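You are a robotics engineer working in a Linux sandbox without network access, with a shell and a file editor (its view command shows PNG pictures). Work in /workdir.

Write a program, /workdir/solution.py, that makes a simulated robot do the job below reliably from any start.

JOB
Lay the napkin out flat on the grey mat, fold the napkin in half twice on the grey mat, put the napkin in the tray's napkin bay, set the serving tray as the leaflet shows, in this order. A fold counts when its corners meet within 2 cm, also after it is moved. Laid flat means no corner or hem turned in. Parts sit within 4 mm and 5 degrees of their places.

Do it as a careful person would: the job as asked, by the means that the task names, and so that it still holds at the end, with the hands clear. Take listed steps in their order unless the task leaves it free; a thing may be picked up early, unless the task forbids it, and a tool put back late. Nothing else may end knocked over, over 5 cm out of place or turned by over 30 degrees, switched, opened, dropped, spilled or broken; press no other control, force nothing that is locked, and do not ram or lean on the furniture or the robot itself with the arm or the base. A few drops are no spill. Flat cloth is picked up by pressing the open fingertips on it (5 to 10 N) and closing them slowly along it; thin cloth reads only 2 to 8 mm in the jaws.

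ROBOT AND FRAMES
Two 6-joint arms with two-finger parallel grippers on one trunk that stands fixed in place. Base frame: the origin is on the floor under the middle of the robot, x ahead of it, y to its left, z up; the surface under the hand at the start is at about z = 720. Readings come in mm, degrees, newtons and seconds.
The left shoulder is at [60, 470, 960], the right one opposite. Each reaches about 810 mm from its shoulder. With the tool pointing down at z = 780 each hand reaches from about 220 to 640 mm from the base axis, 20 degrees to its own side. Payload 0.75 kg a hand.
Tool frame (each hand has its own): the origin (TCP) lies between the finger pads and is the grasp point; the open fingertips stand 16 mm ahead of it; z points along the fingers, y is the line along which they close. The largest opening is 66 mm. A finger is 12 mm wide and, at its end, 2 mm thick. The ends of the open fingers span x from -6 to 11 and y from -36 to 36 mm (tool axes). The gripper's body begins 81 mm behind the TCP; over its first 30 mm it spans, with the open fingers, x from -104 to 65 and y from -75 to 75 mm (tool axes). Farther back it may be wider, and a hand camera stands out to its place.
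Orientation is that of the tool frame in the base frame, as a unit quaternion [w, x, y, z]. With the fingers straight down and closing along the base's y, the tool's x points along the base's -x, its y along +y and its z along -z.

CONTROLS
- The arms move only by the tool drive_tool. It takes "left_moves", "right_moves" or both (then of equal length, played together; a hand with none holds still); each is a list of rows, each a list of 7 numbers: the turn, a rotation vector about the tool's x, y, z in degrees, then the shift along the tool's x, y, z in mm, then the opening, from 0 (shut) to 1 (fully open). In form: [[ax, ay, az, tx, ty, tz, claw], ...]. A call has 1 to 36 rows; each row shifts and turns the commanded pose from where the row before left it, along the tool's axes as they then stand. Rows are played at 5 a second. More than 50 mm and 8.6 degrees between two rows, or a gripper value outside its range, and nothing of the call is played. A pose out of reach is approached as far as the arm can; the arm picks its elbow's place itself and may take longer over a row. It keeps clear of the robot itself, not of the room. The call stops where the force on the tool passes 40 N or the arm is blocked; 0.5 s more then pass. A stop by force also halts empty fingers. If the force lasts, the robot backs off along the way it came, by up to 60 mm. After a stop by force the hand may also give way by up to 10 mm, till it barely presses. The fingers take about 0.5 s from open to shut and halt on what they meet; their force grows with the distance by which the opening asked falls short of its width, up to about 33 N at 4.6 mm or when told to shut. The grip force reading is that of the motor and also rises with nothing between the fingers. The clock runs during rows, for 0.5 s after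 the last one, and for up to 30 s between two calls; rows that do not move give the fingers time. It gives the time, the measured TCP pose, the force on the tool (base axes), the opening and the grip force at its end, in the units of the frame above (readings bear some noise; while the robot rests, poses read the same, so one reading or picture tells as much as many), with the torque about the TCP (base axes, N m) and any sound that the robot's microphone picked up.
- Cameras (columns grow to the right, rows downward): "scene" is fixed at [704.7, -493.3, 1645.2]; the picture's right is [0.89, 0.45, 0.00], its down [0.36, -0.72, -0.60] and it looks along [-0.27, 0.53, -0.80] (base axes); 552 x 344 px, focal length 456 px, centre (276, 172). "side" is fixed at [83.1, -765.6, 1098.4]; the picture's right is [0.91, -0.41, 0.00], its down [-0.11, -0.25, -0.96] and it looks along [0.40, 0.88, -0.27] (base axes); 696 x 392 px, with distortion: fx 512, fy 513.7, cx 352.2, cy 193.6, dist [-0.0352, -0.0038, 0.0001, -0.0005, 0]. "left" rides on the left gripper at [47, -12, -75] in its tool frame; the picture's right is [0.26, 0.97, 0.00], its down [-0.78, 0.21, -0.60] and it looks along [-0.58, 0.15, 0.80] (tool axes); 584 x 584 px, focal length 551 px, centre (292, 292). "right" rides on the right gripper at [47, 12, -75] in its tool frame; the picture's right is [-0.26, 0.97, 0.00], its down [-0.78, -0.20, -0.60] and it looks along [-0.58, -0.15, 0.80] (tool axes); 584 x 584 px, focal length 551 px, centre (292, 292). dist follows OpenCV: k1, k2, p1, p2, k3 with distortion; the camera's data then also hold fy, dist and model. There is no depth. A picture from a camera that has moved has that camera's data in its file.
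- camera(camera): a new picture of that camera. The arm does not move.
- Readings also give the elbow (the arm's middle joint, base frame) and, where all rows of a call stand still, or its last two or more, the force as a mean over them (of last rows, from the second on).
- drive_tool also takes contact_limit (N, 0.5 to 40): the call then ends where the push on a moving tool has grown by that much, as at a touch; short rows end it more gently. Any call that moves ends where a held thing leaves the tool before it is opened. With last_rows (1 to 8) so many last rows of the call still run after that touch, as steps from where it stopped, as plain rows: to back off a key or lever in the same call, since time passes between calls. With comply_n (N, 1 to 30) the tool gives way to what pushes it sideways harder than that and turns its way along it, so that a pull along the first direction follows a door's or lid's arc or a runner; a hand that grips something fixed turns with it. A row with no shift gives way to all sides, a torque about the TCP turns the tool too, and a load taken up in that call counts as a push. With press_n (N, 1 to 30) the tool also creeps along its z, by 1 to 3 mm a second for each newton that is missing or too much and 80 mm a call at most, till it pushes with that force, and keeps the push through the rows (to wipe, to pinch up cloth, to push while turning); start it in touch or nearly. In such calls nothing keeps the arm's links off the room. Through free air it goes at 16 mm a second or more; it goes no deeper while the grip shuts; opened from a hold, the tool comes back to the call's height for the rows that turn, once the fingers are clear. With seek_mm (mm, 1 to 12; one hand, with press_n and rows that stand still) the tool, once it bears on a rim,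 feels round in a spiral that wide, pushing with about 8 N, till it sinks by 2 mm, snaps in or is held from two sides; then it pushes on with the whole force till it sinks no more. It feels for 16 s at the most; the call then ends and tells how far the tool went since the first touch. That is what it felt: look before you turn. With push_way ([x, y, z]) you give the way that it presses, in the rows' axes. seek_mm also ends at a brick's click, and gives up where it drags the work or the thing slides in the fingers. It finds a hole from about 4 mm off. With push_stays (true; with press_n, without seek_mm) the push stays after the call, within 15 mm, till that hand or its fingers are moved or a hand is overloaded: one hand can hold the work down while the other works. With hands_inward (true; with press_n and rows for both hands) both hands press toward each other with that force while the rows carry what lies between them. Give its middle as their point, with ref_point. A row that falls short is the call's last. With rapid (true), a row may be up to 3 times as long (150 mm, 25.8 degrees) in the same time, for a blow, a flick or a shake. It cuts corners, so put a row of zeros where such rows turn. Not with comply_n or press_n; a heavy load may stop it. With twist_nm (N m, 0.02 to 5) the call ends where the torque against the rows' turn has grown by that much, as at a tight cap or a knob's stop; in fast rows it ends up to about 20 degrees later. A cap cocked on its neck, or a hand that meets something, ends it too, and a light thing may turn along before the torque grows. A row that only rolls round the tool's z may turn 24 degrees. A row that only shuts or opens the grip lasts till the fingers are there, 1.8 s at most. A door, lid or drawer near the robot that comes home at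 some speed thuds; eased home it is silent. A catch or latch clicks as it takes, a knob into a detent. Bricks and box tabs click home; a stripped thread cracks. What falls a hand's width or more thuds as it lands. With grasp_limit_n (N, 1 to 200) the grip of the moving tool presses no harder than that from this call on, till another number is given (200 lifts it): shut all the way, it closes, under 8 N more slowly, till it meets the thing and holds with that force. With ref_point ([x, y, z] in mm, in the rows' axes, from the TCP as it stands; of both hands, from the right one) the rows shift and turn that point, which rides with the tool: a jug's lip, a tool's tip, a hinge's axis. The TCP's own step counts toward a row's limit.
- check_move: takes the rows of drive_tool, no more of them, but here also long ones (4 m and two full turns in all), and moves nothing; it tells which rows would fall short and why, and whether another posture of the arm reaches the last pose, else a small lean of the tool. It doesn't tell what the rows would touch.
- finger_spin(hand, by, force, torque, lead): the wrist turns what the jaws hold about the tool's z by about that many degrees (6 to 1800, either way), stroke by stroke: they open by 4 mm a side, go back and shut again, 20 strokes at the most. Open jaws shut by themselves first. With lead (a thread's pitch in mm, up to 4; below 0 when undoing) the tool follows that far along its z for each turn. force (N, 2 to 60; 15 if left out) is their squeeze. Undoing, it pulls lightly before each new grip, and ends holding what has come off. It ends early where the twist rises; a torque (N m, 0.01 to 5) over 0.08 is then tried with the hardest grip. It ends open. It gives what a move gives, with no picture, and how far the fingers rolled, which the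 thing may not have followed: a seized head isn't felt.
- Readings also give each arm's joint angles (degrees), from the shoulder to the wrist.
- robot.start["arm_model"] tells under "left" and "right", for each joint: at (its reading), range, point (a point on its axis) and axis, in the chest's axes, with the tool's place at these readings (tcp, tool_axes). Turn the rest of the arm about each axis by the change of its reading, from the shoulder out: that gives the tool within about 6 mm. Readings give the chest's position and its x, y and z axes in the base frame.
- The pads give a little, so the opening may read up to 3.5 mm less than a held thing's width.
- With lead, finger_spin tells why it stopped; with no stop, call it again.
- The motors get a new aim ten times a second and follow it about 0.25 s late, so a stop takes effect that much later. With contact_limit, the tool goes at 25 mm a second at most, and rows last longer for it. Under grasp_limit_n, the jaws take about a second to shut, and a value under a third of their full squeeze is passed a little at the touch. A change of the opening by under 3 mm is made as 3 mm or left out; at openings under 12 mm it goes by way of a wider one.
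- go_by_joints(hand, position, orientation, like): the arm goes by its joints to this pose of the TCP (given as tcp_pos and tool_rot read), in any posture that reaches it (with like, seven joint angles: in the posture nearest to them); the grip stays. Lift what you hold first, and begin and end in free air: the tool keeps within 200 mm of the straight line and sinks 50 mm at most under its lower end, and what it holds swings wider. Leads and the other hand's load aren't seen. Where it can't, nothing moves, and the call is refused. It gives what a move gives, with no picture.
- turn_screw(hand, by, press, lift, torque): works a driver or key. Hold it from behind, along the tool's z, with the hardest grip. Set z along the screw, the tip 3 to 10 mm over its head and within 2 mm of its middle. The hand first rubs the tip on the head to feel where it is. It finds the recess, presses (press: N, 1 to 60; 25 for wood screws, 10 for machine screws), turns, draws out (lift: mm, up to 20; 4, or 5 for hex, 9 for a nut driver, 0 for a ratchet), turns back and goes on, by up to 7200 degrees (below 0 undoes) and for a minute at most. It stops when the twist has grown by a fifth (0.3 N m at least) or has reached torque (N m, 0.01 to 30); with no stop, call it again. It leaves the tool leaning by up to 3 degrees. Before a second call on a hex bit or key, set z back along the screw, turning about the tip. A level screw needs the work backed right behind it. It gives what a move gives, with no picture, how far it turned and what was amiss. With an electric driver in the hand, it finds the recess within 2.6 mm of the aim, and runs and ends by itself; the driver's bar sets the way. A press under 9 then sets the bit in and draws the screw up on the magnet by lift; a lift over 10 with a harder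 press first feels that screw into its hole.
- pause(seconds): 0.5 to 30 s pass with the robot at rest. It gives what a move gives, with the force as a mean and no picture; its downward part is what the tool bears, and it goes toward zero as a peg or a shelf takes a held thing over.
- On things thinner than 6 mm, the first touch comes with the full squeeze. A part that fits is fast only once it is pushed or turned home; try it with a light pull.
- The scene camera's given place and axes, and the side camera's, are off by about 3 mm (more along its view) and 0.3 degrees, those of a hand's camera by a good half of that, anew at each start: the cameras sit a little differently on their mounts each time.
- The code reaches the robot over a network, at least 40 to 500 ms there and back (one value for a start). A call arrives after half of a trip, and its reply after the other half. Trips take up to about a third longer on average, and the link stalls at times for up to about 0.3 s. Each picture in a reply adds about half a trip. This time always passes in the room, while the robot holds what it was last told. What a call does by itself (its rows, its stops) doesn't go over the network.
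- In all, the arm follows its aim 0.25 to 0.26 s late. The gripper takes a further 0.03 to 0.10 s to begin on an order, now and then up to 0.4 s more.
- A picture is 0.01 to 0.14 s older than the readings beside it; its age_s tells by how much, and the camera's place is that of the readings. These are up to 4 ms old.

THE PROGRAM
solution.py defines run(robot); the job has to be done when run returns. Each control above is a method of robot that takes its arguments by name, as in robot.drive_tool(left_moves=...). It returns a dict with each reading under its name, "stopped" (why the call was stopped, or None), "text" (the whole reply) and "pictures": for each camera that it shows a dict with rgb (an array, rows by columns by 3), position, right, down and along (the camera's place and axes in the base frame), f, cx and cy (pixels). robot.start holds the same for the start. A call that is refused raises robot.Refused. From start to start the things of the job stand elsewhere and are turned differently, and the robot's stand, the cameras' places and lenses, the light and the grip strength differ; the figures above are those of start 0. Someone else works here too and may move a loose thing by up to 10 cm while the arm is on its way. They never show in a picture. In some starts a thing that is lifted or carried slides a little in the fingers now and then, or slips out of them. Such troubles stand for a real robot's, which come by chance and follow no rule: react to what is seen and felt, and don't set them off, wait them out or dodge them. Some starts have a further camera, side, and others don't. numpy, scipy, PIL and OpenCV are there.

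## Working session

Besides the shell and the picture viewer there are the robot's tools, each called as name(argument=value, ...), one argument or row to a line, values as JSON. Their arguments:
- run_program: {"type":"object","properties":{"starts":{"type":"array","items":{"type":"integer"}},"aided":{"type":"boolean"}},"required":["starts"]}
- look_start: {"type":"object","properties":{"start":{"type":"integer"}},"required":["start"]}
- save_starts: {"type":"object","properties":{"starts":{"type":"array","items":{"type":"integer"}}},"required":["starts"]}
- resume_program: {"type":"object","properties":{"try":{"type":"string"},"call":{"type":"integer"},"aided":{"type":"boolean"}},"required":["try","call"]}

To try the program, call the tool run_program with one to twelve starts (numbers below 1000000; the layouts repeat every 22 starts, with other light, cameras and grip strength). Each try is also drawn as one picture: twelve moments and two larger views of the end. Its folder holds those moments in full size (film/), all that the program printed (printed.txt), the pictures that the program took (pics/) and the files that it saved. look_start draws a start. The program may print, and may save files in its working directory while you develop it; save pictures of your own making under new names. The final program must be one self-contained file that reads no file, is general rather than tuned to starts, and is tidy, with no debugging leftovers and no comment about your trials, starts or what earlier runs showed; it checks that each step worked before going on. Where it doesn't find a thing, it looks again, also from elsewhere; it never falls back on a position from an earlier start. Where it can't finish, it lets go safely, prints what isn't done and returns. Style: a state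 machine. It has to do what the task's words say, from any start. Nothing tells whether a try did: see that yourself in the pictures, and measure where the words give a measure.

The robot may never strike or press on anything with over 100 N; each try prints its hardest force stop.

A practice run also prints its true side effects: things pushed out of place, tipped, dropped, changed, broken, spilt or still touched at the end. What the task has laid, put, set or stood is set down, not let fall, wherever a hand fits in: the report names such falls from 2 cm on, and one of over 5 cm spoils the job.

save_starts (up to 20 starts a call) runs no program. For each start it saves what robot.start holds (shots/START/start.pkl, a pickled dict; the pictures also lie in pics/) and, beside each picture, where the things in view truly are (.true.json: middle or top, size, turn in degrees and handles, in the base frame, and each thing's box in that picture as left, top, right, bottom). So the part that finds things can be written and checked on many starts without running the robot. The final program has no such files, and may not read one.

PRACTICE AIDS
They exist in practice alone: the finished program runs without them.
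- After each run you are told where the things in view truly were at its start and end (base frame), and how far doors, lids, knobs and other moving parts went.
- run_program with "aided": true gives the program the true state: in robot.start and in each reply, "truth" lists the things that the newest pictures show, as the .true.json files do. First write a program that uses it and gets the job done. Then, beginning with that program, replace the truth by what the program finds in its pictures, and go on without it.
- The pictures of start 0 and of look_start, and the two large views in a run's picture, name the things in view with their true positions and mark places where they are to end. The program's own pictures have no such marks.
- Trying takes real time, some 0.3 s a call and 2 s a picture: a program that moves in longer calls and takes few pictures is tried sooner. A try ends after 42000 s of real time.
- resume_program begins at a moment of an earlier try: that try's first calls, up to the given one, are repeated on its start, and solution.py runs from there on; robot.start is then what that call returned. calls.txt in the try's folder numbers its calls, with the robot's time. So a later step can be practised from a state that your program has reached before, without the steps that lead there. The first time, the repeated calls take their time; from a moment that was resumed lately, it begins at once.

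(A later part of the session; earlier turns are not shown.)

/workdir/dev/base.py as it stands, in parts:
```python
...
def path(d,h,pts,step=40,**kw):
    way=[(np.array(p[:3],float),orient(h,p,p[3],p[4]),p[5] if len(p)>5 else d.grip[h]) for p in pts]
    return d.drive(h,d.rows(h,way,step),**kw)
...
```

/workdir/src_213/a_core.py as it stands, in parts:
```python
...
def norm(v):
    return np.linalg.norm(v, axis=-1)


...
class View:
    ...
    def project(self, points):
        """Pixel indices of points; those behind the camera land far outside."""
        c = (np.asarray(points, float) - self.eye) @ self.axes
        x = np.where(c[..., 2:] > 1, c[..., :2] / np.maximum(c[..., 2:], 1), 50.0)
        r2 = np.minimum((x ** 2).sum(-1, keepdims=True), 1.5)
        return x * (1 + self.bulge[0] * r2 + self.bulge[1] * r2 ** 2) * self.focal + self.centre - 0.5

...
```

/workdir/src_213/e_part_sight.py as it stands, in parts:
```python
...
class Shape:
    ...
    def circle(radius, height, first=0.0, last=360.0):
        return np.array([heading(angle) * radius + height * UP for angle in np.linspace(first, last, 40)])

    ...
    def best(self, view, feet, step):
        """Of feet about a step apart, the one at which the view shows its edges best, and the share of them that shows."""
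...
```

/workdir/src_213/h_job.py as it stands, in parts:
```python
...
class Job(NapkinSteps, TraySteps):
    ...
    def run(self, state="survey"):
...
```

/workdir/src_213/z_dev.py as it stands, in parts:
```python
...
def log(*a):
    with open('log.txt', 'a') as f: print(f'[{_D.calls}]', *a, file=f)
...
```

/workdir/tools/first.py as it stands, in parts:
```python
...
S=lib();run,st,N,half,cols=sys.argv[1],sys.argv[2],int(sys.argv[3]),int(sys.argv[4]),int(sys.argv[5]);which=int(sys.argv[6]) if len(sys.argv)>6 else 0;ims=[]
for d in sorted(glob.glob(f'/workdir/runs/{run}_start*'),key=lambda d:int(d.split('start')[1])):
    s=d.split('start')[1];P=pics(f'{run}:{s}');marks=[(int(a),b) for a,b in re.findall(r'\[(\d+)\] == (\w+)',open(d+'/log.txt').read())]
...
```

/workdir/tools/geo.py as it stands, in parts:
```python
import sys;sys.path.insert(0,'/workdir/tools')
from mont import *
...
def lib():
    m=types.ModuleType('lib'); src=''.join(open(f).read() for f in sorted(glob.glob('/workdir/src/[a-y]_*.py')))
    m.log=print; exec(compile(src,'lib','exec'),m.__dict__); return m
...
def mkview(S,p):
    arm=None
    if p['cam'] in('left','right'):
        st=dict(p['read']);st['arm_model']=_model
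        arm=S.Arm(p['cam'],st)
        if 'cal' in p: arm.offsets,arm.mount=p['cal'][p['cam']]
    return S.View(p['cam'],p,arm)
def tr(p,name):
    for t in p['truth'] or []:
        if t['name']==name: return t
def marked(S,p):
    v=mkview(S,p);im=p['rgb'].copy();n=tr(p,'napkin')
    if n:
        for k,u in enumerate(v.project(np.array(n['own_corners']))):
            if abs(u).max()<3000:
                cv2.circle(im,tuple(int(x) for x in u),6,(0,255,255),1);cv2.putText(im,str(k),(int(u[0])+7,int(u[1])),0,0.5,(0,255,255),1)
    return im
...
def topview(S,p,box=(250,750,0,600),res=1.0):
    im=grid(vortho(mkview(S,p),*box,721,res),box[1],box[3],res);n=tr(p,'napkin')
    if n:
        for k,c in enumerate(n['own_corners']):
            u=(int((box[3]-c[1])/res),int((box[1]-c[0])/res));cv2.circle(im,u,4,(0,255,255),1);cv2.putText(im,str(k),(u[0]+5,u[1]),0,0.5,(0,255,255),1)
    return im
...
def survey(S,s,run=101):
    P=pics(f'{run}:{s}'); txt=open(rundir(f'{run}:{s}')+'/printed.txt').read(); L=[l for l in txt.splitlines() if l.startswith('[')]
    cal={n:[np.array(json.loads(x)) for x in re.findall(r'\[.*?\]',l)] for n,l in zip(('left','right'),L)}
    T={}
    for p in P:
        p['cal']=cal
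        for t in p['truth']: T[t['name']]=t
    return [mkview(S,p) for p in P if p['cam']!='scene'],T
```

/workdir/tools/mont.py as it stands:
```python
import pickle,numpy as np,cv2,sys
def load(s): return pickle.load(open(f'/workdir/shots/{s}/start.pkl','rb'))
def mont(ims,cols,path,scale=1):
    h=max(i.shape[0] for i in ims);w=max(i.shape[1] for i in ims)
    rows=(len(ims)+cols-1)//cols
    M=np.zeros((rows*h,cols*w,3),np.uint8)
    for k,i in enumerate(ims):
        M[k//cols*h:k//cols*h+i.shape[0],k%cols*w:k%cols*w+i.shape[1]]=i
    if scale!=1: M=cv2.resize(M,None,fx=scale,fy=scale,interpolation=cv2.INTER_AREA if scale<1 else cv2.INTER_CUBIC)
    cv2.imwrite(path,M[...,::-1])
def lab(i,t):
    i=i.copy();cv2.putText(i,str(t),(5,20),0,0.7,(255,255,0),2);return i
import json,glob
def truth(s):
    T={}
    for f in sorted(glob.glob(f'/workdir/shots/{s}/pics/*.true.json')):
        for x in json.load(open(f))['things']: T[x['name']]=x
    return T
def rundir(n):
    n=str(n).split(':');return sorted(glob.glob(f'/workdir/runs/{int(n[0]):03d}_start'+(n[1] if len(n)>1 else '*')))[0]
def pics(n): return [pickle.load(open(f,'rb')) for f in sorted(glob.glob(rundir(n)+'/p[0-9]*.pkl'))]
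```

View /workdir/view/m.png

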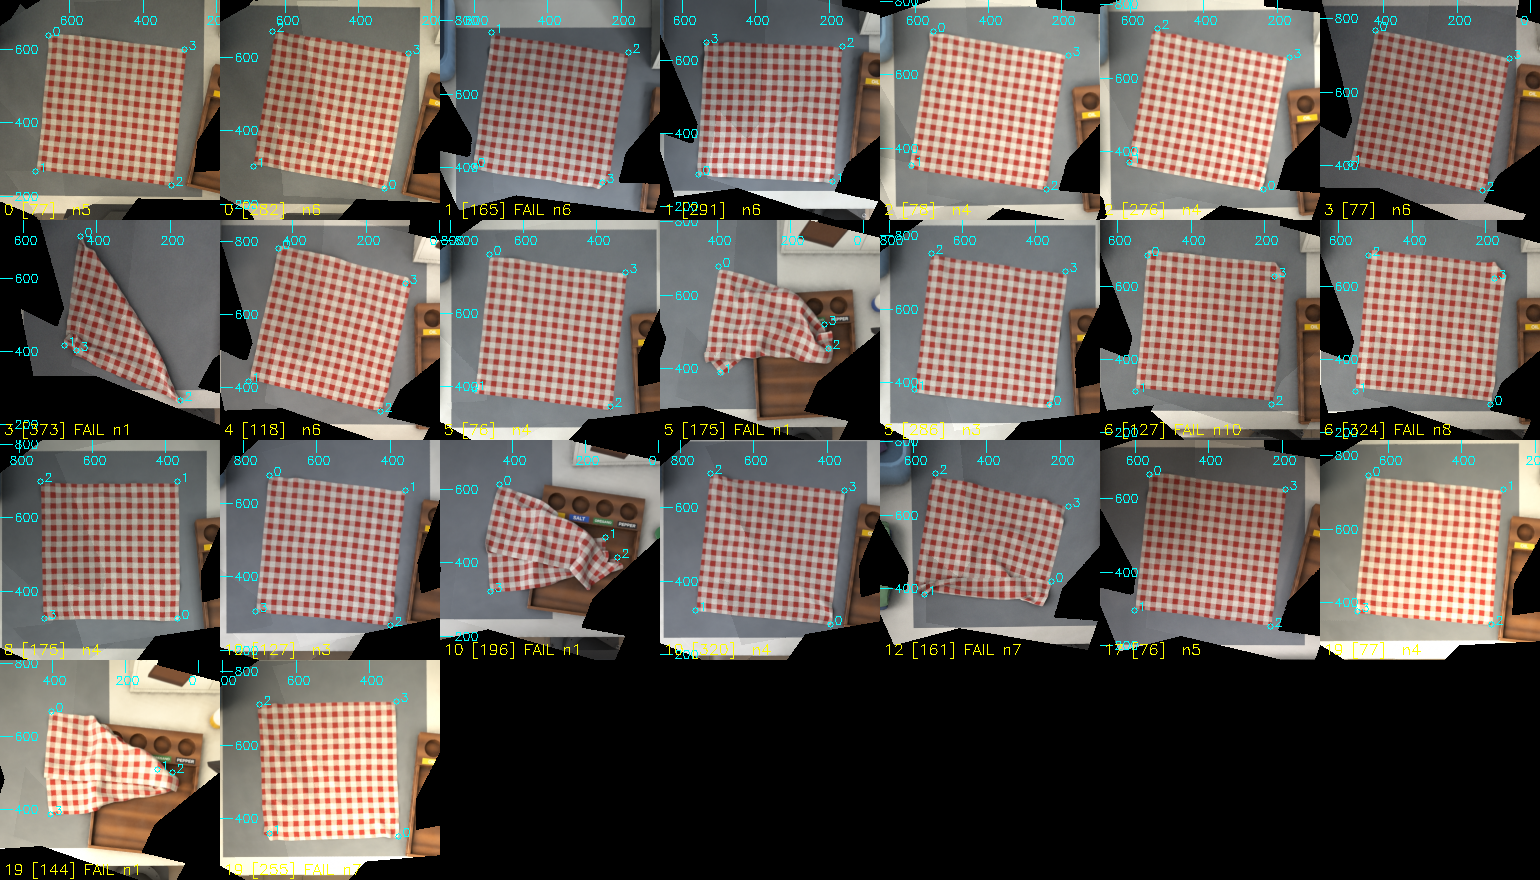

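```bash
cd /workdir; for s in 1 6 12 19; do echo "#### $s"; awk '/== spread/{f=1} /== (hand_over|recover)/{f=0} f' runs/192_start$s/log.txt | grep -v "seen NAP" | cut -c1-130 | head -70; done | head -190
```

```text
#### 1
[165] == spread t=360.6 real=1332
[171]    views 3 share 0.93 size [390.3 384. ] yaw -20.6 at [489.9 269.5]
[171]    pull [562. 406. 721.] [-13.3 102.3   0. ] swing 7
[182]    views 2 share 0.97 size [374.8 389. ] yaw -13.2 at [481.6 343.6]
[182]    sides [362.4 378.  380.1 366. ] cuts [16.  6.  4.  6.]
[182]    diagonals 523.5381657889166 527.3499346794804
[182]    pull [630. 428. 721.] [69.  40.5  0. ] swing 0
[194]    views 2 share 1.0 size [378.3 380.8] yaw -11.6 at [543.4 373.2]
[194]    sides [371.8 379.9 380.3 370.3] cuts [16.  5.  6.  6.]
[194]    diagonals 529.1580401208134 533.1513078926737
[194]    pull [630. 428. 721.] [68.1 42.   0. ] swing 0
[207]    views 3 share 1.0 size [377.  381.6] yaw -13.4 at [606.1 404.7]
[207]    pull [444. 390. 721.] [-121.4  -70.7    0. ] swing 6
[218]    views 2 share 1.01 size [381.8 378.4] yaw -6.9 at [494.1 357.9]
[218]    sides [375.5 379.8 378.2 371.1] cuts [15.  5.  5.  7.]
[218]    diagonals 531.3457374658682 532.5711085930444
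[218]    pull [634. 466. 721.] [63.8 48.3  0. ] swing 0
[229]    views 2 share 1.01 size [378.5 381.4] yaw -8.4 at [553.2 394.6]
[229]    sides [373.  379.9 380.2 371.3] cuts [16.  5.  5.  7.]
[229]    diagonals 531.2746309487313 532.4721930697938
[229] !! spread the napkin does not lie flat
[291] == spread t=618.5 real=2085
[297]    views 3 share 0.99 size [392. 384.] yaw -17.1 at [496.9 276.5]
[297]    pull [540. 428. 721.] [-23.2  84.9   0. ] swing 5
[308]    views 2 share 0.99 size [372.8 387.4] yaw -12.8 at [487.4 340.4]
[308]    sides [372.1 374.9 379.1 364.3] cuts [ 8.  6.  6. 16.]
[308]    diagonals 524.9232826286591 528.9480752957526
[308]    pull [558. 230. 721.] [ 42.  -68.1   0. ] swing 0
[319]    views 2 share 0.93 size [386.2 373.6] yaw -9.7 at [529.5 286. ]
[319]    pull [434. 460. 721.] [-62.1  55.    0. ] swing 3
[330]    views 2 share 0.99 size [377.4 381.4] yaw -6.0 at [485.2 336. ]
[330]    sides [375.7 365.1 386.1 369.5] cuts [ 9. 14.  6. 12.]
[330]    diagonals 523.1956090030184 534.9980858354592
[330]    pull [358. 508. 721.] [-47.9  64.1   0. ] swing 0
[341]    views 2 share 0.99 size [377.5 377. ] yaw -6.3 at [444.3 392.9]
[341]    pull [518. 230. 721.] [ 29.2 -39.2   0. ] swing 1
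[353]    views 2 share 1.0 size [372.7 382.5] yaw -2.9 at [461.5 362.4]
[353]    sides [372.7 374.3 380.1 368.1] cuts [8. 5. 6. 7.]
[353]    diagonals 525.0247312242357 532.2560440685529
#### 6
[127] == spread t=246.5 real=935
[133]    views 3 share 0.97 size [374.  387.5] yaw -22.5 at [483.9 284. ]
[133]    pull [642. 392. 721.] [23.  75.9  0. ] swing 5
[146]    views 3 share 1.02 size [380.3 398.8] yaw -16.0 at [517.8 320.8]
[146]    pull [486. 496. 721.] [-16.3  18.3   0. ] swing 2
[157]    views 2 share 1.02 size [378.6 399.1] yaw -14.6 at [512.6 330.4]
[157]    pull [464. 510. 721.] [-8.8  9.   0. ] swing 1
[168]    views 2 share 1.02 size [378.4 395.9] yaw -14.0 at [511.3 333.2]
[168]    sides [377.1 376.9 379.3 377.5] cuts [ 6. 23.  4.  8.]
[168]    diagonals 528.8372299044566 539.3383204819851
[168]    pull [398. 520. 721.] [-42.7  67.7   0. ] swing 0
[181]    views 3 share 1.02 size [384.9 385. ] yaw -14.9 at [478.2 389.2]
[181]    pull [508. 222. 721.] [ 37.5 -47.2   0. ] swing 3
[192]    views 2 share 1.02 size [384.6 382. ] yaw -10.2 at [504.2 349.7]
[192]    sides [377.5 377.9 380.9 380.8] cuts [ 4. 23.  4.  6.]
[192]    diagonals 533.9674513077691 538.8301871722059
[192]    pull [378. 534. 721.] [-44.4  66.5   0. ] swing 0
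[205]    views 3 share 1.03 size [384.  386.1] yaw -11.7 at [466.1 404.2]
[205]    pull [502. 238. 721.] [ 43.6 -61.8   0. ] swing 3
[218]    views 3 share 1.02 size [380.6 385.2] yaw -7.5 at [496.9 347. ]
[218]    sides [378.4 376.9 380.  381.2] cuts [ 5. 22.  6.  5.]
[218]    diagonals 533.3365382493565 538.9832890627378
[218]    pull [362. 522. 721.] [-48.9  63.3   0. ] swing 0
[229]    views 2 share 1.03 size [385.3 382.6] yaw -7.7 at [457.1 400.4]
[229]    pull [522. 234. 721.] [ 43.  -57.9   0. ] swing 2
[242]    views 3 share 1.02 size [382.3 383.2] yaw -5.2 at [493.  347.5]
[242]    sides [378.1 379.8 379.  381.7] cuts [ 5. 21.  5.  7.]
[242]    diagonals 535.3102277701994 538.4747167715235
[242] !! spread the napkin does not lie flat
[324] == spread t=598.8 real=1912
[330]    views 3 share 0.99 size [380.  392.7] yaw -20.6 at [488.3 272.5]
[330]    pull [606. 404. 721.] [ 9.7 90.6  0. ] swing 6
[341]    views 2 share 1.01 size [378.  385.4] yaw -14.3 at [514.9 341.3]
[341]    sides [370.2 378.8 383.1 379.9] cuts [ 6. 24.  8.  6.]
[341]    diagonals 530.0898485291625 538.9418491516938
[341]    pull [406. 526. 721.] [-40.1  69.2   0. ] swing 0
[354]    views 3 share 1.02 size [384.1 381.9] yaw -13.3 at [483.9 399. ]
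[354]    pull [478. 240. 721.] [ 25. -59.   0.] swing 3
[365]    views 2 share 1.02 size [380.6 383.5] yaw -10.5 at [497.  350.3]
[365]    sides [374.5 385.  382.3 380.1] cuts [ 6. 27.  8.  6.]
[365]    diagonals 537.8487952232105 538.3496508506147
[365]    pull [372. 534. 721.] [-45.6  65.8   0. ] swing 0
[378]    views 3 share 1.02 size [385.3 381.8] yaw -10.9 at [462.9 407.3]
[378]    pull [508. 240. 721.] [ 46.2 -64.5   0. ] swing 3
[389]    views 2 share 1.02 size [382.  382.6] yaw -7.7 at [497.6 348.1]
[389]    sides [374.3 384.9 381.6 383.1] cuts [ 5. 27.  8.  7.]
[389]    diagonals 538.4051187767275 539.1630612437649
[389]    pull [362. 526. 721.] [-48.6  63.5   0. ] swing 0
[400]    views 2 share 1.02 size [385.2 383.3] yaw -8.1 at [459.2 404. ]
[400]    pull [514. 238. 721.] [ 41.5 -61.7   0. ] swing 2
[411]    views 2 share 1.02 size [381.3 382.9] yaw -5.7 at [493.8 349.8]
[411]    sides [375.9 382.9 381.6 381.3] cuts [ 5. 25.  8.  5.]
[411]    diagonals 537.7343969917598 538.2346251715047
[411] !! spread the napkin does not lie flat
#### 12
[161] == spread t=301.8 real=1044
[165]    views 2 share 0.79 size [333.9 384.1] yaw -24.3 at [489.8 277.9]
[165]    pull [630. 326. 721.] [57.7 65.5  0. ] swing 6
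[179]    views 3 share 0.77 size [335.5 381.7] yaw -20.9 at [507.6 285.9]
[179]    pull [656. 352. 721.] [34.2 48.5  0. ] swing 4
[191]    views 2 share 0.77 size [334.6 375.5] yaw -18.9 at [523.2 297.6]
[191]    sides [353.6 293.  378.8 332.9] cuts [10. 31.  4. 16.]
[191]    diagonals 475.961683442768 486.29839018955056
[191]    pull [482. 474. 721.] [-18.   77.9   0. ] swing 0
[202]    views 2 share 0.79 size [331.8 377.6] yaw -21.0 at [505.3 364.9]
[202]    sides [361.5 289.  379.1 333.5] cuts [10. 10.  4. 17.]
[202]    diagonals 481.6887327439707 484.5493464662822
[202]    pull [462. 544. 721.] [-22.4  76.8   0. ] swing 0
[213]    views 2 share 0.79 size [332.9 377.3] yaw -20.2 at [490.3 431.1]
[213]    pull [508. 260. 721.] [  80.3 -104.1    0. ] swing 8
[224]    views 2 share 0.79 size [331.5 377.7] yaw -9.2 at [548.9 329.9]
[224]    sides [363.7 284.9 378.4 331.9] cuts [10. 14.  5. 18.]
[224]    diagonals 475.69251681139684 487.94098884819584
[224]    pull [470. 502. 721.] [-36.3  71.3   0. ] swing 0
[235]    views 2 share 0.79 size [331.6 377.2] yaw -8.9 at [517.8 391.8]
[235]    sides [366.6 288.4 377.  332.3] cuts [12.  9.  5. 18.]
[235]    diagonals 478.798213940972 488.65048632747533
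[235] !! spread the napkin does not lie flat
#### 19
[77] == spread t=157.7 real=568
[81]    views 2 share 0.92 size [372.5 376.9] yaw -16.1 at [496.  287.3]
[81]    pull [588. 420. 721.] [ 15.6 235.1   0. ] swing 11
[92]    views 2 share 0.95 size [368.4 382.3] yaw -7.0 at [541.3 491.2]
[92]    sides [368.3 356.9 371.1 350. ] cuts [ 6.  5.  6. 21.]
[92]    diagonals 495.1702308809885 527.1965044353336
[92]    pull [622. 376. 721.] [ 46.8 -64.9   0. ] swing 0
[105]    views 3 share 0.96 size [383.4 371.1] yaw -6.6 at [575.9 447.9]
[105]    pull [460. 610. 721.] [-59.2  50.1   0. ] swing 2
[118]    views 3 share 1.0 size [377.1 378.4] yaw -4.9 at [540.3 488.9]
[118]    sides [376.1 372.2 373.9 376.1] cuts [6. 5. 5. 6.]
[118]    diagonals 525.8809914075434 533.5253368204964
[144] == spread t=274.1 real=829
[148]    views 2 share 0.48 size [282.3 369.3] yaw 1.4 at [531.9 239.2]
[148] !! spread the napkin does not lie open
[255] == spread t=490.8 real=1875
[259]    views 2 share 0.88 size [354.6 379.3] yaw -19.0 at [497.2 277.6]
[259]    pull [596. 408. 721.] [ 16.8 248.9   0. ] swing 13
[272]    views 3 share 0.92 size [360.4 385.6] yaw -9.5 at [539.2 490.1]
[272]    sides [366.4 337.7 377.7 365.6] cuts [15.  8.  9. 15.]
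[272]    diagonals 498.94914526636194 524.1217804025761
[272]    pull [622. 556. 721.] [63.8 48.3  0. ] swing 0
[285]    views 3 share 0.91 size [369.7 378.7] yaw -9.0 at [592.2 527.7]
[285]    sides [357.6 332.7 381.9 374.1] cuts [12.  8.  8. 14.]
[285]    diagonals 493.25849893868906 528.1500869065668
[285]    pull [620. 554. 721.] [64.3 47.5  0. ] swing 0
[298]    views 3 share 0.86 size [366.4 377.9] yaw -11.2 at [646.4 563.8]
[298]    pull [498. 530. 721.] [-108.   -80.6    0. ] swing 5
[311]    views 3 share 0.94 size [376. 380.] yaw 0.0 at [551. 513.]
[311]    sides [368.5 377.  372.  357.6] cuts [15.  7.  8. 15.]
[311]    diagonals 507.97258321321124 534.5236152143458
[311]    pull [636. 428. 721.] [ 55.3 -57.8   0. ] swing 0
[324]    views 3 share 0.98 size [378.7 391. ] yaw 3.0 at [599.8 465.9]
[324]    pull [446. 556. 721.] [-82.2  57.    0. ] swing -1
[337]    views 3 share 0.99 size [378.1 378.2] yaw 1.6 at [531.7 513.9]
[337]    sides [372.4 374.1 377.1 375. ] cuts [14.  8.  7. 16.]
[337]    diagonals 527.2861856954578 532.3211946776539
[337] !! spread the napkin does not lie flat
```

```bash
cd /workdir; for s in 1 6 19; do echo "#### $s"; awk '/== spread/{f=1;print} /== (hand_over|recover)/{f=0} f&&/seen NAP/' runs/192_start$s/log.txt | cut -c1-140 | awk 'NR%2==1 || /==/' | head -14; done; python3 - <<'E'
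import sys;sys.path.insert(0,'tools')
from geo import *
import warnings;warnings.simplefilter('ignore')
S=lib();ims=[]
for s,call,k in ((1,229,3),(1,171,3),(6,242,3),(6,133,3),(6,411,3),(19,337,0),(19,337,1),(19,259,0),(19,259,1),(12,165,0),(12,165,1),(0,200,3)):
    P=[p for p in pics(f'192:{s}') if p['tag']=='down' and call-7<p['calls']<=call]
    if not P: continue
    c=np.array(tr(P[-1],'napkin')['own_corners'][k]);best=None
    for p in P:
        v=mkview(S,p);u=v.project(c);d=np.abs(u-[292,250]).max()
        if best is None or d<best[0]: best=(d,p)
    ims.append(topview(S,best[1],(c[0]-70,c[0]+70,c[1]-70,c[1]+70),0.6)[:230,:230])
mont(ims,6,'view/m.png')
print(tr(P[-1],'napkin') if P else '')
E
```

```text
#### 1
[165] == spread t=360.6 real=1332
[182]    seen NAP [[347, 556, 721], [703, 489, 721], [624, 121, 721], [279, 219, 721]] open 0.95 top 747.0 gaps [362, 376, 358, 343, 515, 50
[207]    seen NAP [[476, 626, 721], [835, 542, 721], [745, 176, 721], [403, 283, 721]] open 0.99 top 731.0 gaps [368, 376, 358, 350, 524, 50
[229]    seen NAP [[403, 603, 721], [768, 553, 721], [713, 179, 721], [360, 252, 721]] open 1.0 top 731.0 gaps [368, 378, 360, 353, 525, 507
[291] == spread t=618.5 real=2085
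[297]    seen NAP [[410, 499, 732], [262, 171, 721], [611, 48, 741], [719, 400, 732]] open 0.95 top 746.0 gaps [360, 370, 368, 324, 493, 511
[319]    seen NAP [[390, 493, 721], [314, 150, 721], [661, 90, 721], [730, 432, 732]] open 0.9 top 744.0 gaps [351, 352, 349, 345, 485, 502]
[341]    seen NAP [[280, 593, 721], [248, 227, 721], [607, 184, 721], [642, 551, 731]] open 0.97 top 731.0 gaps [367, 361, 368, 364, 523, 51
#### 6
[127] == spread t=246.5 real=935
[146]    seen NAP [[737, 460, 721], [376, 552, 721], [276, 199, 721], [613, 132, 738]] open 0.98 top 738.0 gaps [372, 366, 344, 351, 529, 48
[168]    seen NAP [[724, 481, 721], [363, 558, 721], [275, 199, 721], [616, 147, 738]] open 0.98 top 738.0 gaps [369, 369, 345, 351, 530, 48
[192]    seen NAP [[709, 502, 721], [342, 568, 721], [272, 203, 721], [618, 163, 738]] open 0.99 top 738.0 gaps [372, 371, 348, 351, 529, 49
[218]    seen NAP [[693, 512, 721], [322, 557, 721], [275, 187, 721], [621, 169, 738]] open 0.99 top 738.0 gaps [373, 372, 346, 350, 529, 49
[242]    seen NAP [[684, 520, 721], [311, 552, 721], [277, 181, 721], [626, 173, 738]] open 0.99 top 738.0 gaps [374, 372, 349, 352, 529, 49
[324] == spread t=598.8 real=1912
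[330]    seen NAP [[237, 175, 725], [393, 514, 721], [712, 392, 721], [562, 79, 721]] open 0.96 top 744.0 gaps [373, 341, 347, 338, 522, 466
[354]    seen NAP [[244, 265, 724], [329, 625, 721], [693, 539, 721], [588, 199, 721]] open 0.99 top 731.0 gaps [369, 374, 355, 350, 526, 49
[378]    seen NAP [[230, 264, 724], [298, 629, 721], [666, 557, 721], [577, 213, 721]] open 1.0 top 731.0 gaps [371, 374, 355, 350, 525, 500
[400]    seen NAP [[236, 249, 724], [284, 618, 721], [655, 565, 721], [585, 217, 721]] open 1.0 top 731.0 gaps [372, 374, 354, 350, 524, 501
#### 19
[77] == spread t=157.7 real=568
[92]    seen NAP [[747, 648, 721], [689, 284, 721], [338, 326, 721], [438, 652, 722]] open 0.94 top 741.0 gaps [368, 353, 340, 309, 520, 445
[118]    seen NAP [[745, 655, 721], [708, 286, 721], [340, 319, 721], [375, 686, 721]] open 0.99 top 725.0 gaps [370, 369, 368, 371, 526, 52
[144] == spread t=274.1 real=829
[148]    seen NAP [[669, 402, 721], [510, 112, 727], [501, 72, 727], [389, 405, 721]] open 0.47 top 772.0 gaps [330, 41, 351, 280, 370, 317]
[255] == spread t=490.8 real=1875
[259]    seen NAP [[273, 182, 741], [406, 484, 721], [721, 392, 721], [559, 87, 727]] open 0.85 top 763.0 gaps [330, 328, 345, 301, 495, 425
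[285]    seen NAP [[383, 370, 721], [451, 702, 721], [804, 675, 721], [705, 313, 721]] open 0.91 top 736.0 gaps [338, 354, 375, 327, 519, 46
[311]    seen NAP [[365, 322, 721], [400, 670, 721], [736, 695, 721], [737, 328, 721]] open 0.94 top 733.0 gaps [349, 336, 367, 372, 526, 48
[337]    seen NAP [[351, 321, 721], [359, 672, 721], [712, 700, 721], [720, 328, 721]] open 0.99 top 730.0 gaps [351, 354, 372, 369, 523, 49
```

View /workdir/view/m.png

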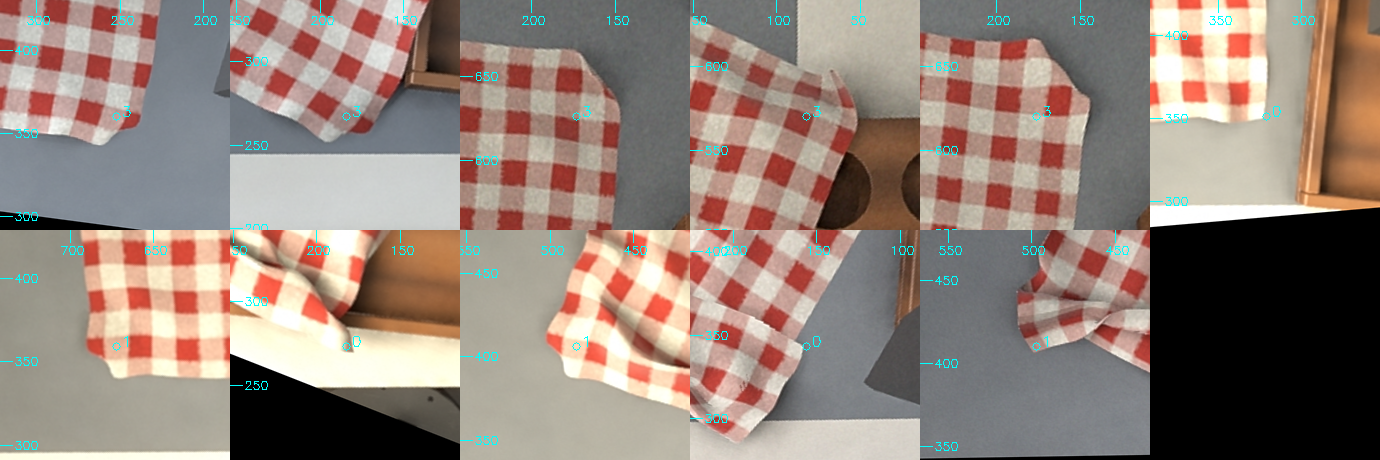

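```bash
cd /workdir; cat > tools/f1.py <<'E'
"""f1.py RUN: first-fold numbers"""
import sys,re,glob,json,numpy as np
for d in sorted(glob.glob(f'/workdir/runs/{sys.argv[1]}_start*'),key=lambda d:int(d.split('start')[1])):
    out='';st=''
    for l in open(d+'/log.txt'):
        m=re.search(r'== (\w+)',l)
        if m:
            st=m[1]
            if st=='hand_over_hem': out+=f"\n{d.split('start')[1]:>3} {l.split()[0]}";seen=0
            continue
        if st not in('hand_over_hem','pinch_hem','fold_first','settle_strip'): continue
        if 'line off' in l: out+=' off '+l.split()[-1]
        if ' pinch [' in l: out+=' w'+re.search(r' w (\S+)',l)[1]
        if 'closed' in l: out+=' R'+re.search(r' w (\S+)',l)[1]+' |'
        if 'corners' in l: out+=' hem '+l.split()[-1]
        if ' span ' in l: out+=' span '+l.split()[2]
        if '!!' in l: out+=' !!'+l.split(None,3)[3].strip()
        m=re.search(r'\] +(\w+) NAP (\[\[.*?\]\])',l)
        if m and m[1] in('hang','laid','seen') and st in('fold_first','settle_strip') and not seen:
            c=np.array(json.loads(m[2]),float);o=np.argsort(c[:,1]+0.4*c[:,0]);r,q=sorted(o[:2]),sorted(o[2:])
            if (r[0]-q[0])%2==0: q=q[::-1]
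            a=c[q].mean(0)-c[r].mean(0);a[2]=0;a/=np.linalg.norm(a);B=np.array([a,np.cross(a,[0,0,1]),[0,0,1]])
            g=[np.round(B@(c[k[0]]-c[k[1]])).astype(int) for k in(r,q)]
            out+=f" {m[1]} "+(f"dz R{g[0][2]} L{g[1][2]}" if m[1]=='hang' else f"R{g[0][:2].tolist()} L{g[1][:2].tolist()}");seen=m[1]=='seen'
    print(out,end='')
print()
E
python3 tools/f1.py 192; python3 tools/f1.py 110; python3 tools/f1.py 161;  python3 tools/first.py 192 settle_strip 220 280 6 0
```

```text
  0 [147] off -0.7 w1.9 R1.9 | hem 352 off -6.3 w2.3 hang dz R23 L-53 span 311 laid R[-33, -23] L[-37, 35] seen R[-33, -25] L[-35, 30] !!the fold is not straight
  0 [356] off -1.3 w2.3 R1.9 | hem 349 off 7.4 w2.3 hang dz R0 L11 span 313 laid R[1, -3] L[-4, -18] seen R[0, -3] L[-5, -14]
  1 [353] off 1.7 w2.3 R2.0 | hem 349 off -2.7 w2.0 hang dz R-2 L-22 span 313 laid R[-1, -1] L[3, 16] seen R[-2, 2] L[3, 18]
  2 [128] off -1.8 w2.0 R1.8 | hem 349 off -6.0 w2.2 hang dz R23 L-36 span 315 laid R[-33, -21] L[-32, 31] seen R[-33, -23] L[-31, 32]
  2 [326] off -2.4 w2.2 R1.8 | hem 349 off 4.8 w2.2 hang dz R6 L14 span 313 laid R[2, -8] L[2, -21] seen R[1, -8] L[1, -19]
  3 [150] off -1.2 w2.0 R2.0 | hem 351 off -1.5 w1.8 hang dz R-1 L-41 span 316 laid R[-15, -3] L[-14, 35] seen R[-16, -3] L[-14, 36]
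  4 [195] off -2.2 w1.4 R2.2 | hem 351 off -0.7 w2.2 hang dz R11 L-38 span 314 laid R[-66, 0] L[-13, 31] seen R[-67, -3] L[-13, 31]
  5 [134] off -1.5 w2.2 R2.0 | hem 279 !!the left hem does not lie open
  5 [316] off -3.5 w2.2 R2.0 | hem 318 off 2.5 w2.2 hang dz R3 L-4 span 317 laid R[-4, -8] L[-5, -14] seen R[-4, -8] L[-3, -14]
  8 [232] off -1.7 w1.8 R1.8 | hem 363 off 5.7 w2.2 hang dz R-3 L-11 span 314 laid R[-5, -1] L[-7, -13] seen R[-5, -1] L[-7, -12]
 10 [159] off -1.2 w2.2 R2.0 | hem 303 off 4.4 w2.8 !!stopped in row 5 (left hand): the held thing left the tool; the commanded pose is now the measured one
 10 [373] off -3.3 w2.2 R2.0 | hem 286 !!the left hem does not lie open
 17 [142] off -1.9 w1.9 R1.9 | hem 346 off -0.9 w1.8 hang dz R0 L-39 span 315 laid R[-11, -4] L[-15, 35] seen R[-12, -3] L[-15, 36]
 19 [118] off 1.1 w2.4 R1.9 | hem 287 !!the left hem does not lie open

  2 [164] w2.2 R1.8 | seen R[-5, -3] L[-10, -2]
  5 [108] w2.2 R2.0 |
  6 [165] w2.3 R1.7 | seen R[2, 2] L[8, 2]
 14 [112] w2.3 R2.3 | seen R[-120, 48] L[-23, 27]
 19 [95] w1.9 R2.4 | seen R[-26, 17] L[-16, 0]

 19 [95] off -1.4 w2.2 R1.9 | hem 351 off 6.9 w2.4 hang dz R1 L-1 span 319 laid R[-10, -3] L[-12, -7] seen R[-10, -4] L[-13, -2]
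```

View /workdir/view/m.png

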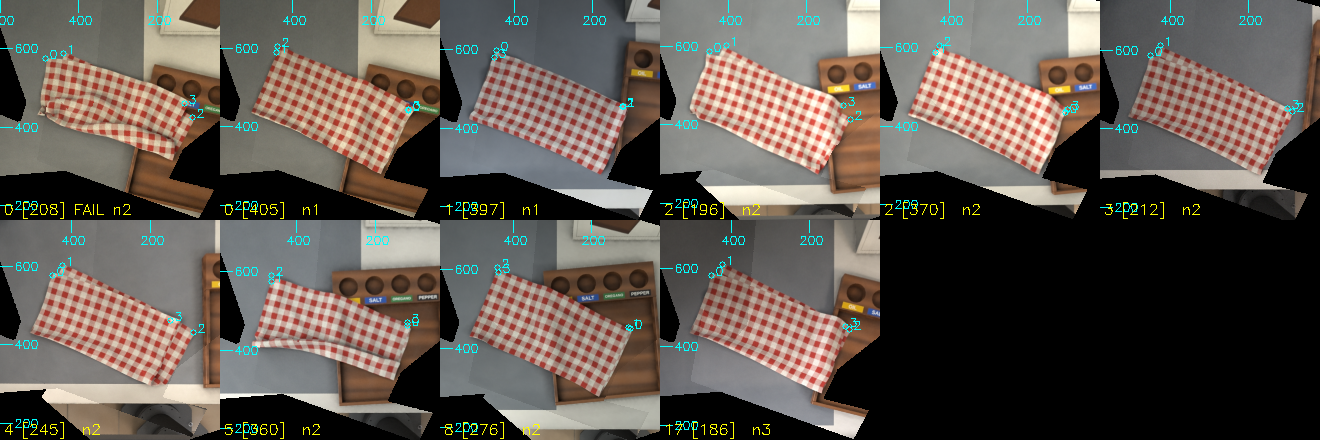

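```bash
cd /workdir; python3 tools/first.py 192 pinch_hem 260 230 5 0
```

```text
(no output)
```

View /workdir/view/m.png

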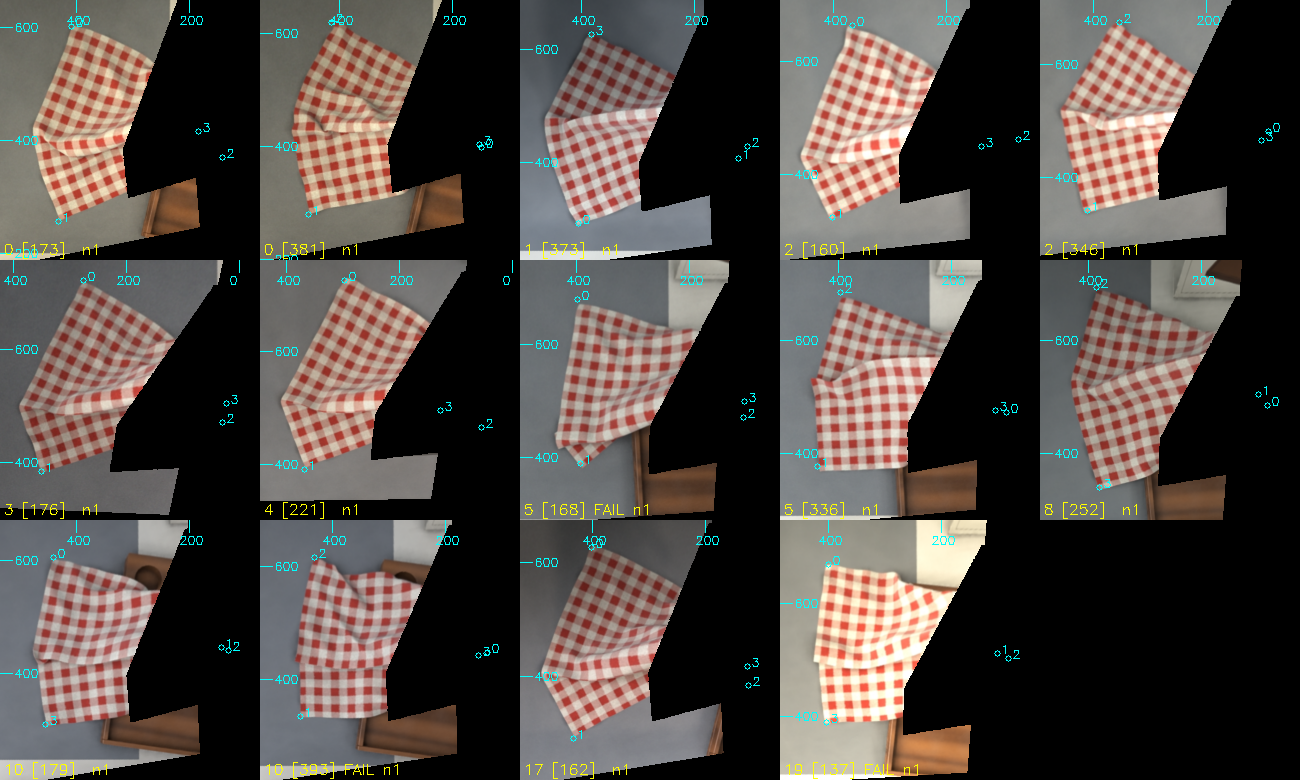

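```bash
cd /workdir; cat > tools/tag.py <<'E'
"""tag.py RUN state tag N half cols [centre]: crop of every picture with that tag, round the napkin (or a centre)"""
import sys,re;sys.path.insert(0,'/workdir/tools')
from geo import *
import warnings;warnings.simplefilter('ignore')
S=lib();run,st,tags,N,half,cols=sys.argv[1],sys.argv[2],sys.argv[3].split(),int(sys.argv[4]),int(sys.argv[5]),int(sys.argv[6]);ims=[]
only=run.split(':')[1].split(',') if ':' in run else None;run=run.split(':')[0]
for d in sorted(glob.glob(f'/workdir/runs/{run}_start*'),key=lambda d:int(d.split('start')[1])):
    s=d.split('start')[1]
    if only and s not in only: continue
    for p in pics(f'{run}:{s}'):
        if p['tag'] in tags and p['state'] in st.split():
            n=tr(p,'napkin');v=mkview(S,p);im=marked(S,p)
            if half:
                c=np.array(eval(sys.argv[7]) if len(sys.argv)>7 else n['centre'] if n else (450,300,750),float);u=v.project(c);r=half*v.focal[0]/np.linalg.norm(c-v.eye)
                im=cv2.warpAffine(p['rgb'],np.array([[N/2/r,0,N/2-u[0]*N/2/r],[0,N/2/r,N/2-u[1]*N/2/r]]),(N,N),flags=cv2.INTER_CUBIC)
                for k,w in enumerate(v.project(np.array(n['own_corners'])) if n else []):
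                    w=(w-u)*N/2/r+N/2;cv2.circle(im,(int(w[0]),int(w[1])),3,(0,255,255),1)
            else: im=cv2.resize(im,(N,N),interpolation=cv2.INTER_AREA)
            cv2.putText(im,f"{s} [{p['calls']}] {p['tag']}",(3,N-6),0,0.45,(255,255,0),1);ims.append(im)
mont(ims,cols,'/workdir/view/m.png')
E
python3 tools/tag.py 192:0,1,2,5,6,12,19 lay_flat "curtain laid" 220 300 8; grep -h "laid NAP\|curtain NAP" runs/192_start{0,1,6,12,19}/log.txt | cut -c1-150 | head -30
```

```text
[68] curtain NAP [[738, 417, 781], [726, 410, 1087], [608, 100, 1151], [599, 79, 782]] open 0.15 top 1151.0 gaps [306, 337, 369, 365, 504, 467]
[70] laid NAP [[692, 416, 721], [412, 505, 744], [298, 216, 811], [560, 76, 721]] open 0.8 top 811.0 gaps [294, 317, 310, 364, 450, 454]
[201] laid NAP [[577, 467, 721], [595, 419, 721], [426, 92, 727], [460, 114, 744]] open 0.42 top 791.0 gaps [51, 368, 43, 372, 404, 334]
[273] curtain NAP [[554, 106, 1128], [713, 371, 1089], [755, 382, 784], [551, 123, 780]] open 0.09 top 1135.0 gaps [311, 308, 329, 348, 484, 428]
[275] laid NAP [[274, 180, 821], [397, 477, 751], [689, 397, 721], [554, 170, 733]] open 0.66 top 825.0 gaps [328, 304, 264, 293, 478, 345]
[398] laid NAP [[444, 100, 742], [590, 436, 721], [608, 432, 721], [446, 98, 743]] open 0.44 top 791.0 gaps [366, 18, 371, 3, 370, 368]
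[156] curtain NAP [[760, 380, 1092], [766, 382, 783], [594, 50, 778], [615, 70, 1131]] open 0.1 top 1141.0 gaps [309, 373, 354, 344, 484, 491]
[158] laid NAP [[416, 497, 749], [711, 390, 721], [597, 44, 741], [290, 189, 805]] open 0.84 top 818.0 gaps [315, 364, 345, 337, 487, 474]
[282] curtain NAP [[758, 382, 1108], [618, 68, 1143], [634, 36, 770], [781, 356, 772]] open 0.12 top 1143.0 gaps [345, 374, 352, 337, 499, 497]
[284] laid NAP [[428, 496, 759], [294, 197, 813], [613, 42, 740], [729, 386, 732]] open 0.92 top 813.0 gaps [332, 362, 363, 321, 490, 481]
[390] laid NAP [[600, 439, 730], [460, 120, 762], [461, 121, 763], [584, 442, 735]] open 0.41 top 792.0 gaps [349, 1, 344, 17, 348, 346]
[118] curtain NAP [[777, 389, 787], [750, 382, 1094], [594, 77, 1141], [637, 69, 801]] open 0.16 top 1141.0 gaps [308, 345, 342, 349, 506, 443]
[120] laid NAP [[708, 394, 721], [415, 503, 746], [273, 212, 809], [572, 82, 748]] open 0.88 top 809.0 gaps [313, 329, 331, 341, 479, 449]
[315] curtain NAP [[602, 62, 1142], [747, 382, 1088], [755, 385, 773], [595, 66, 778]] open 0.12 top 1142.0 gaps [355, 315, 356, 364, 513, 468]
[317] laid NAP [[280, 198, 813], [410, 503, 745], [712, 392, 721], [566, 81, 721]] open 0.89 top 813.0 gaps [338, 322, 343, 322, 482, 450]
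[152] curtain NAP [[601, 51, 1137], [747, 349, 1100], [796, 370, 795], [593, 69, 817]] open 0.11 top 1137.0 gaps [333, 309, 363, 320, 506, 426]
[154] laid NAP [[300, 185, 826], [421, 481, 757], [716, 376, 721], [518, 107, 721]] open 0.72 top 826.0 gaps [327, 315, 334, 254, 469, 388]
[68] curtain NAP [[784, 401, 791], [616, 85, 763], [604, 47, 1133], [758, 359, 1100]] open 0.1 top 1133.0 gaps [358, 372, 349, 312, 524, 456]
[70] laid NAP [[723, 412, 721], [614, 66, 729], [298, 173, 819], [424, 476, 752]] open 0.87 top 819.0 gaps [362, 345, 334, 307, 497, 452]
[246] curtain NAP [[614, 59, 1134], [750, 354, 1105], [804, 379, 793], [580, 101, 783]] open 0.11 top 1136.0 gaps [326, 317, 357, 355, 504, 443]
[248] laid NAP [[299, 187, 811], [422, 477, 752], [721, 392, 721], [559, 87, 727]] open 0.81 top 811.0 gaps [320, 312, 345, 290, 477, 414]
[393] curtain NAP [[773, 384, 790], [743, 364, 1100], [608, 55, 1145], [693, 54, 799]] open 0.12 top 1145.0 gaps [312, 340, 356, 339, 511, 434]
[395] laid NAP [[724, 398, 721], [411, 488, 761], [300, 180, 820], [592, 55, 752]] open 0.83 top 820.0 gaps [328, 332, 324, 368, 486, 469]
```

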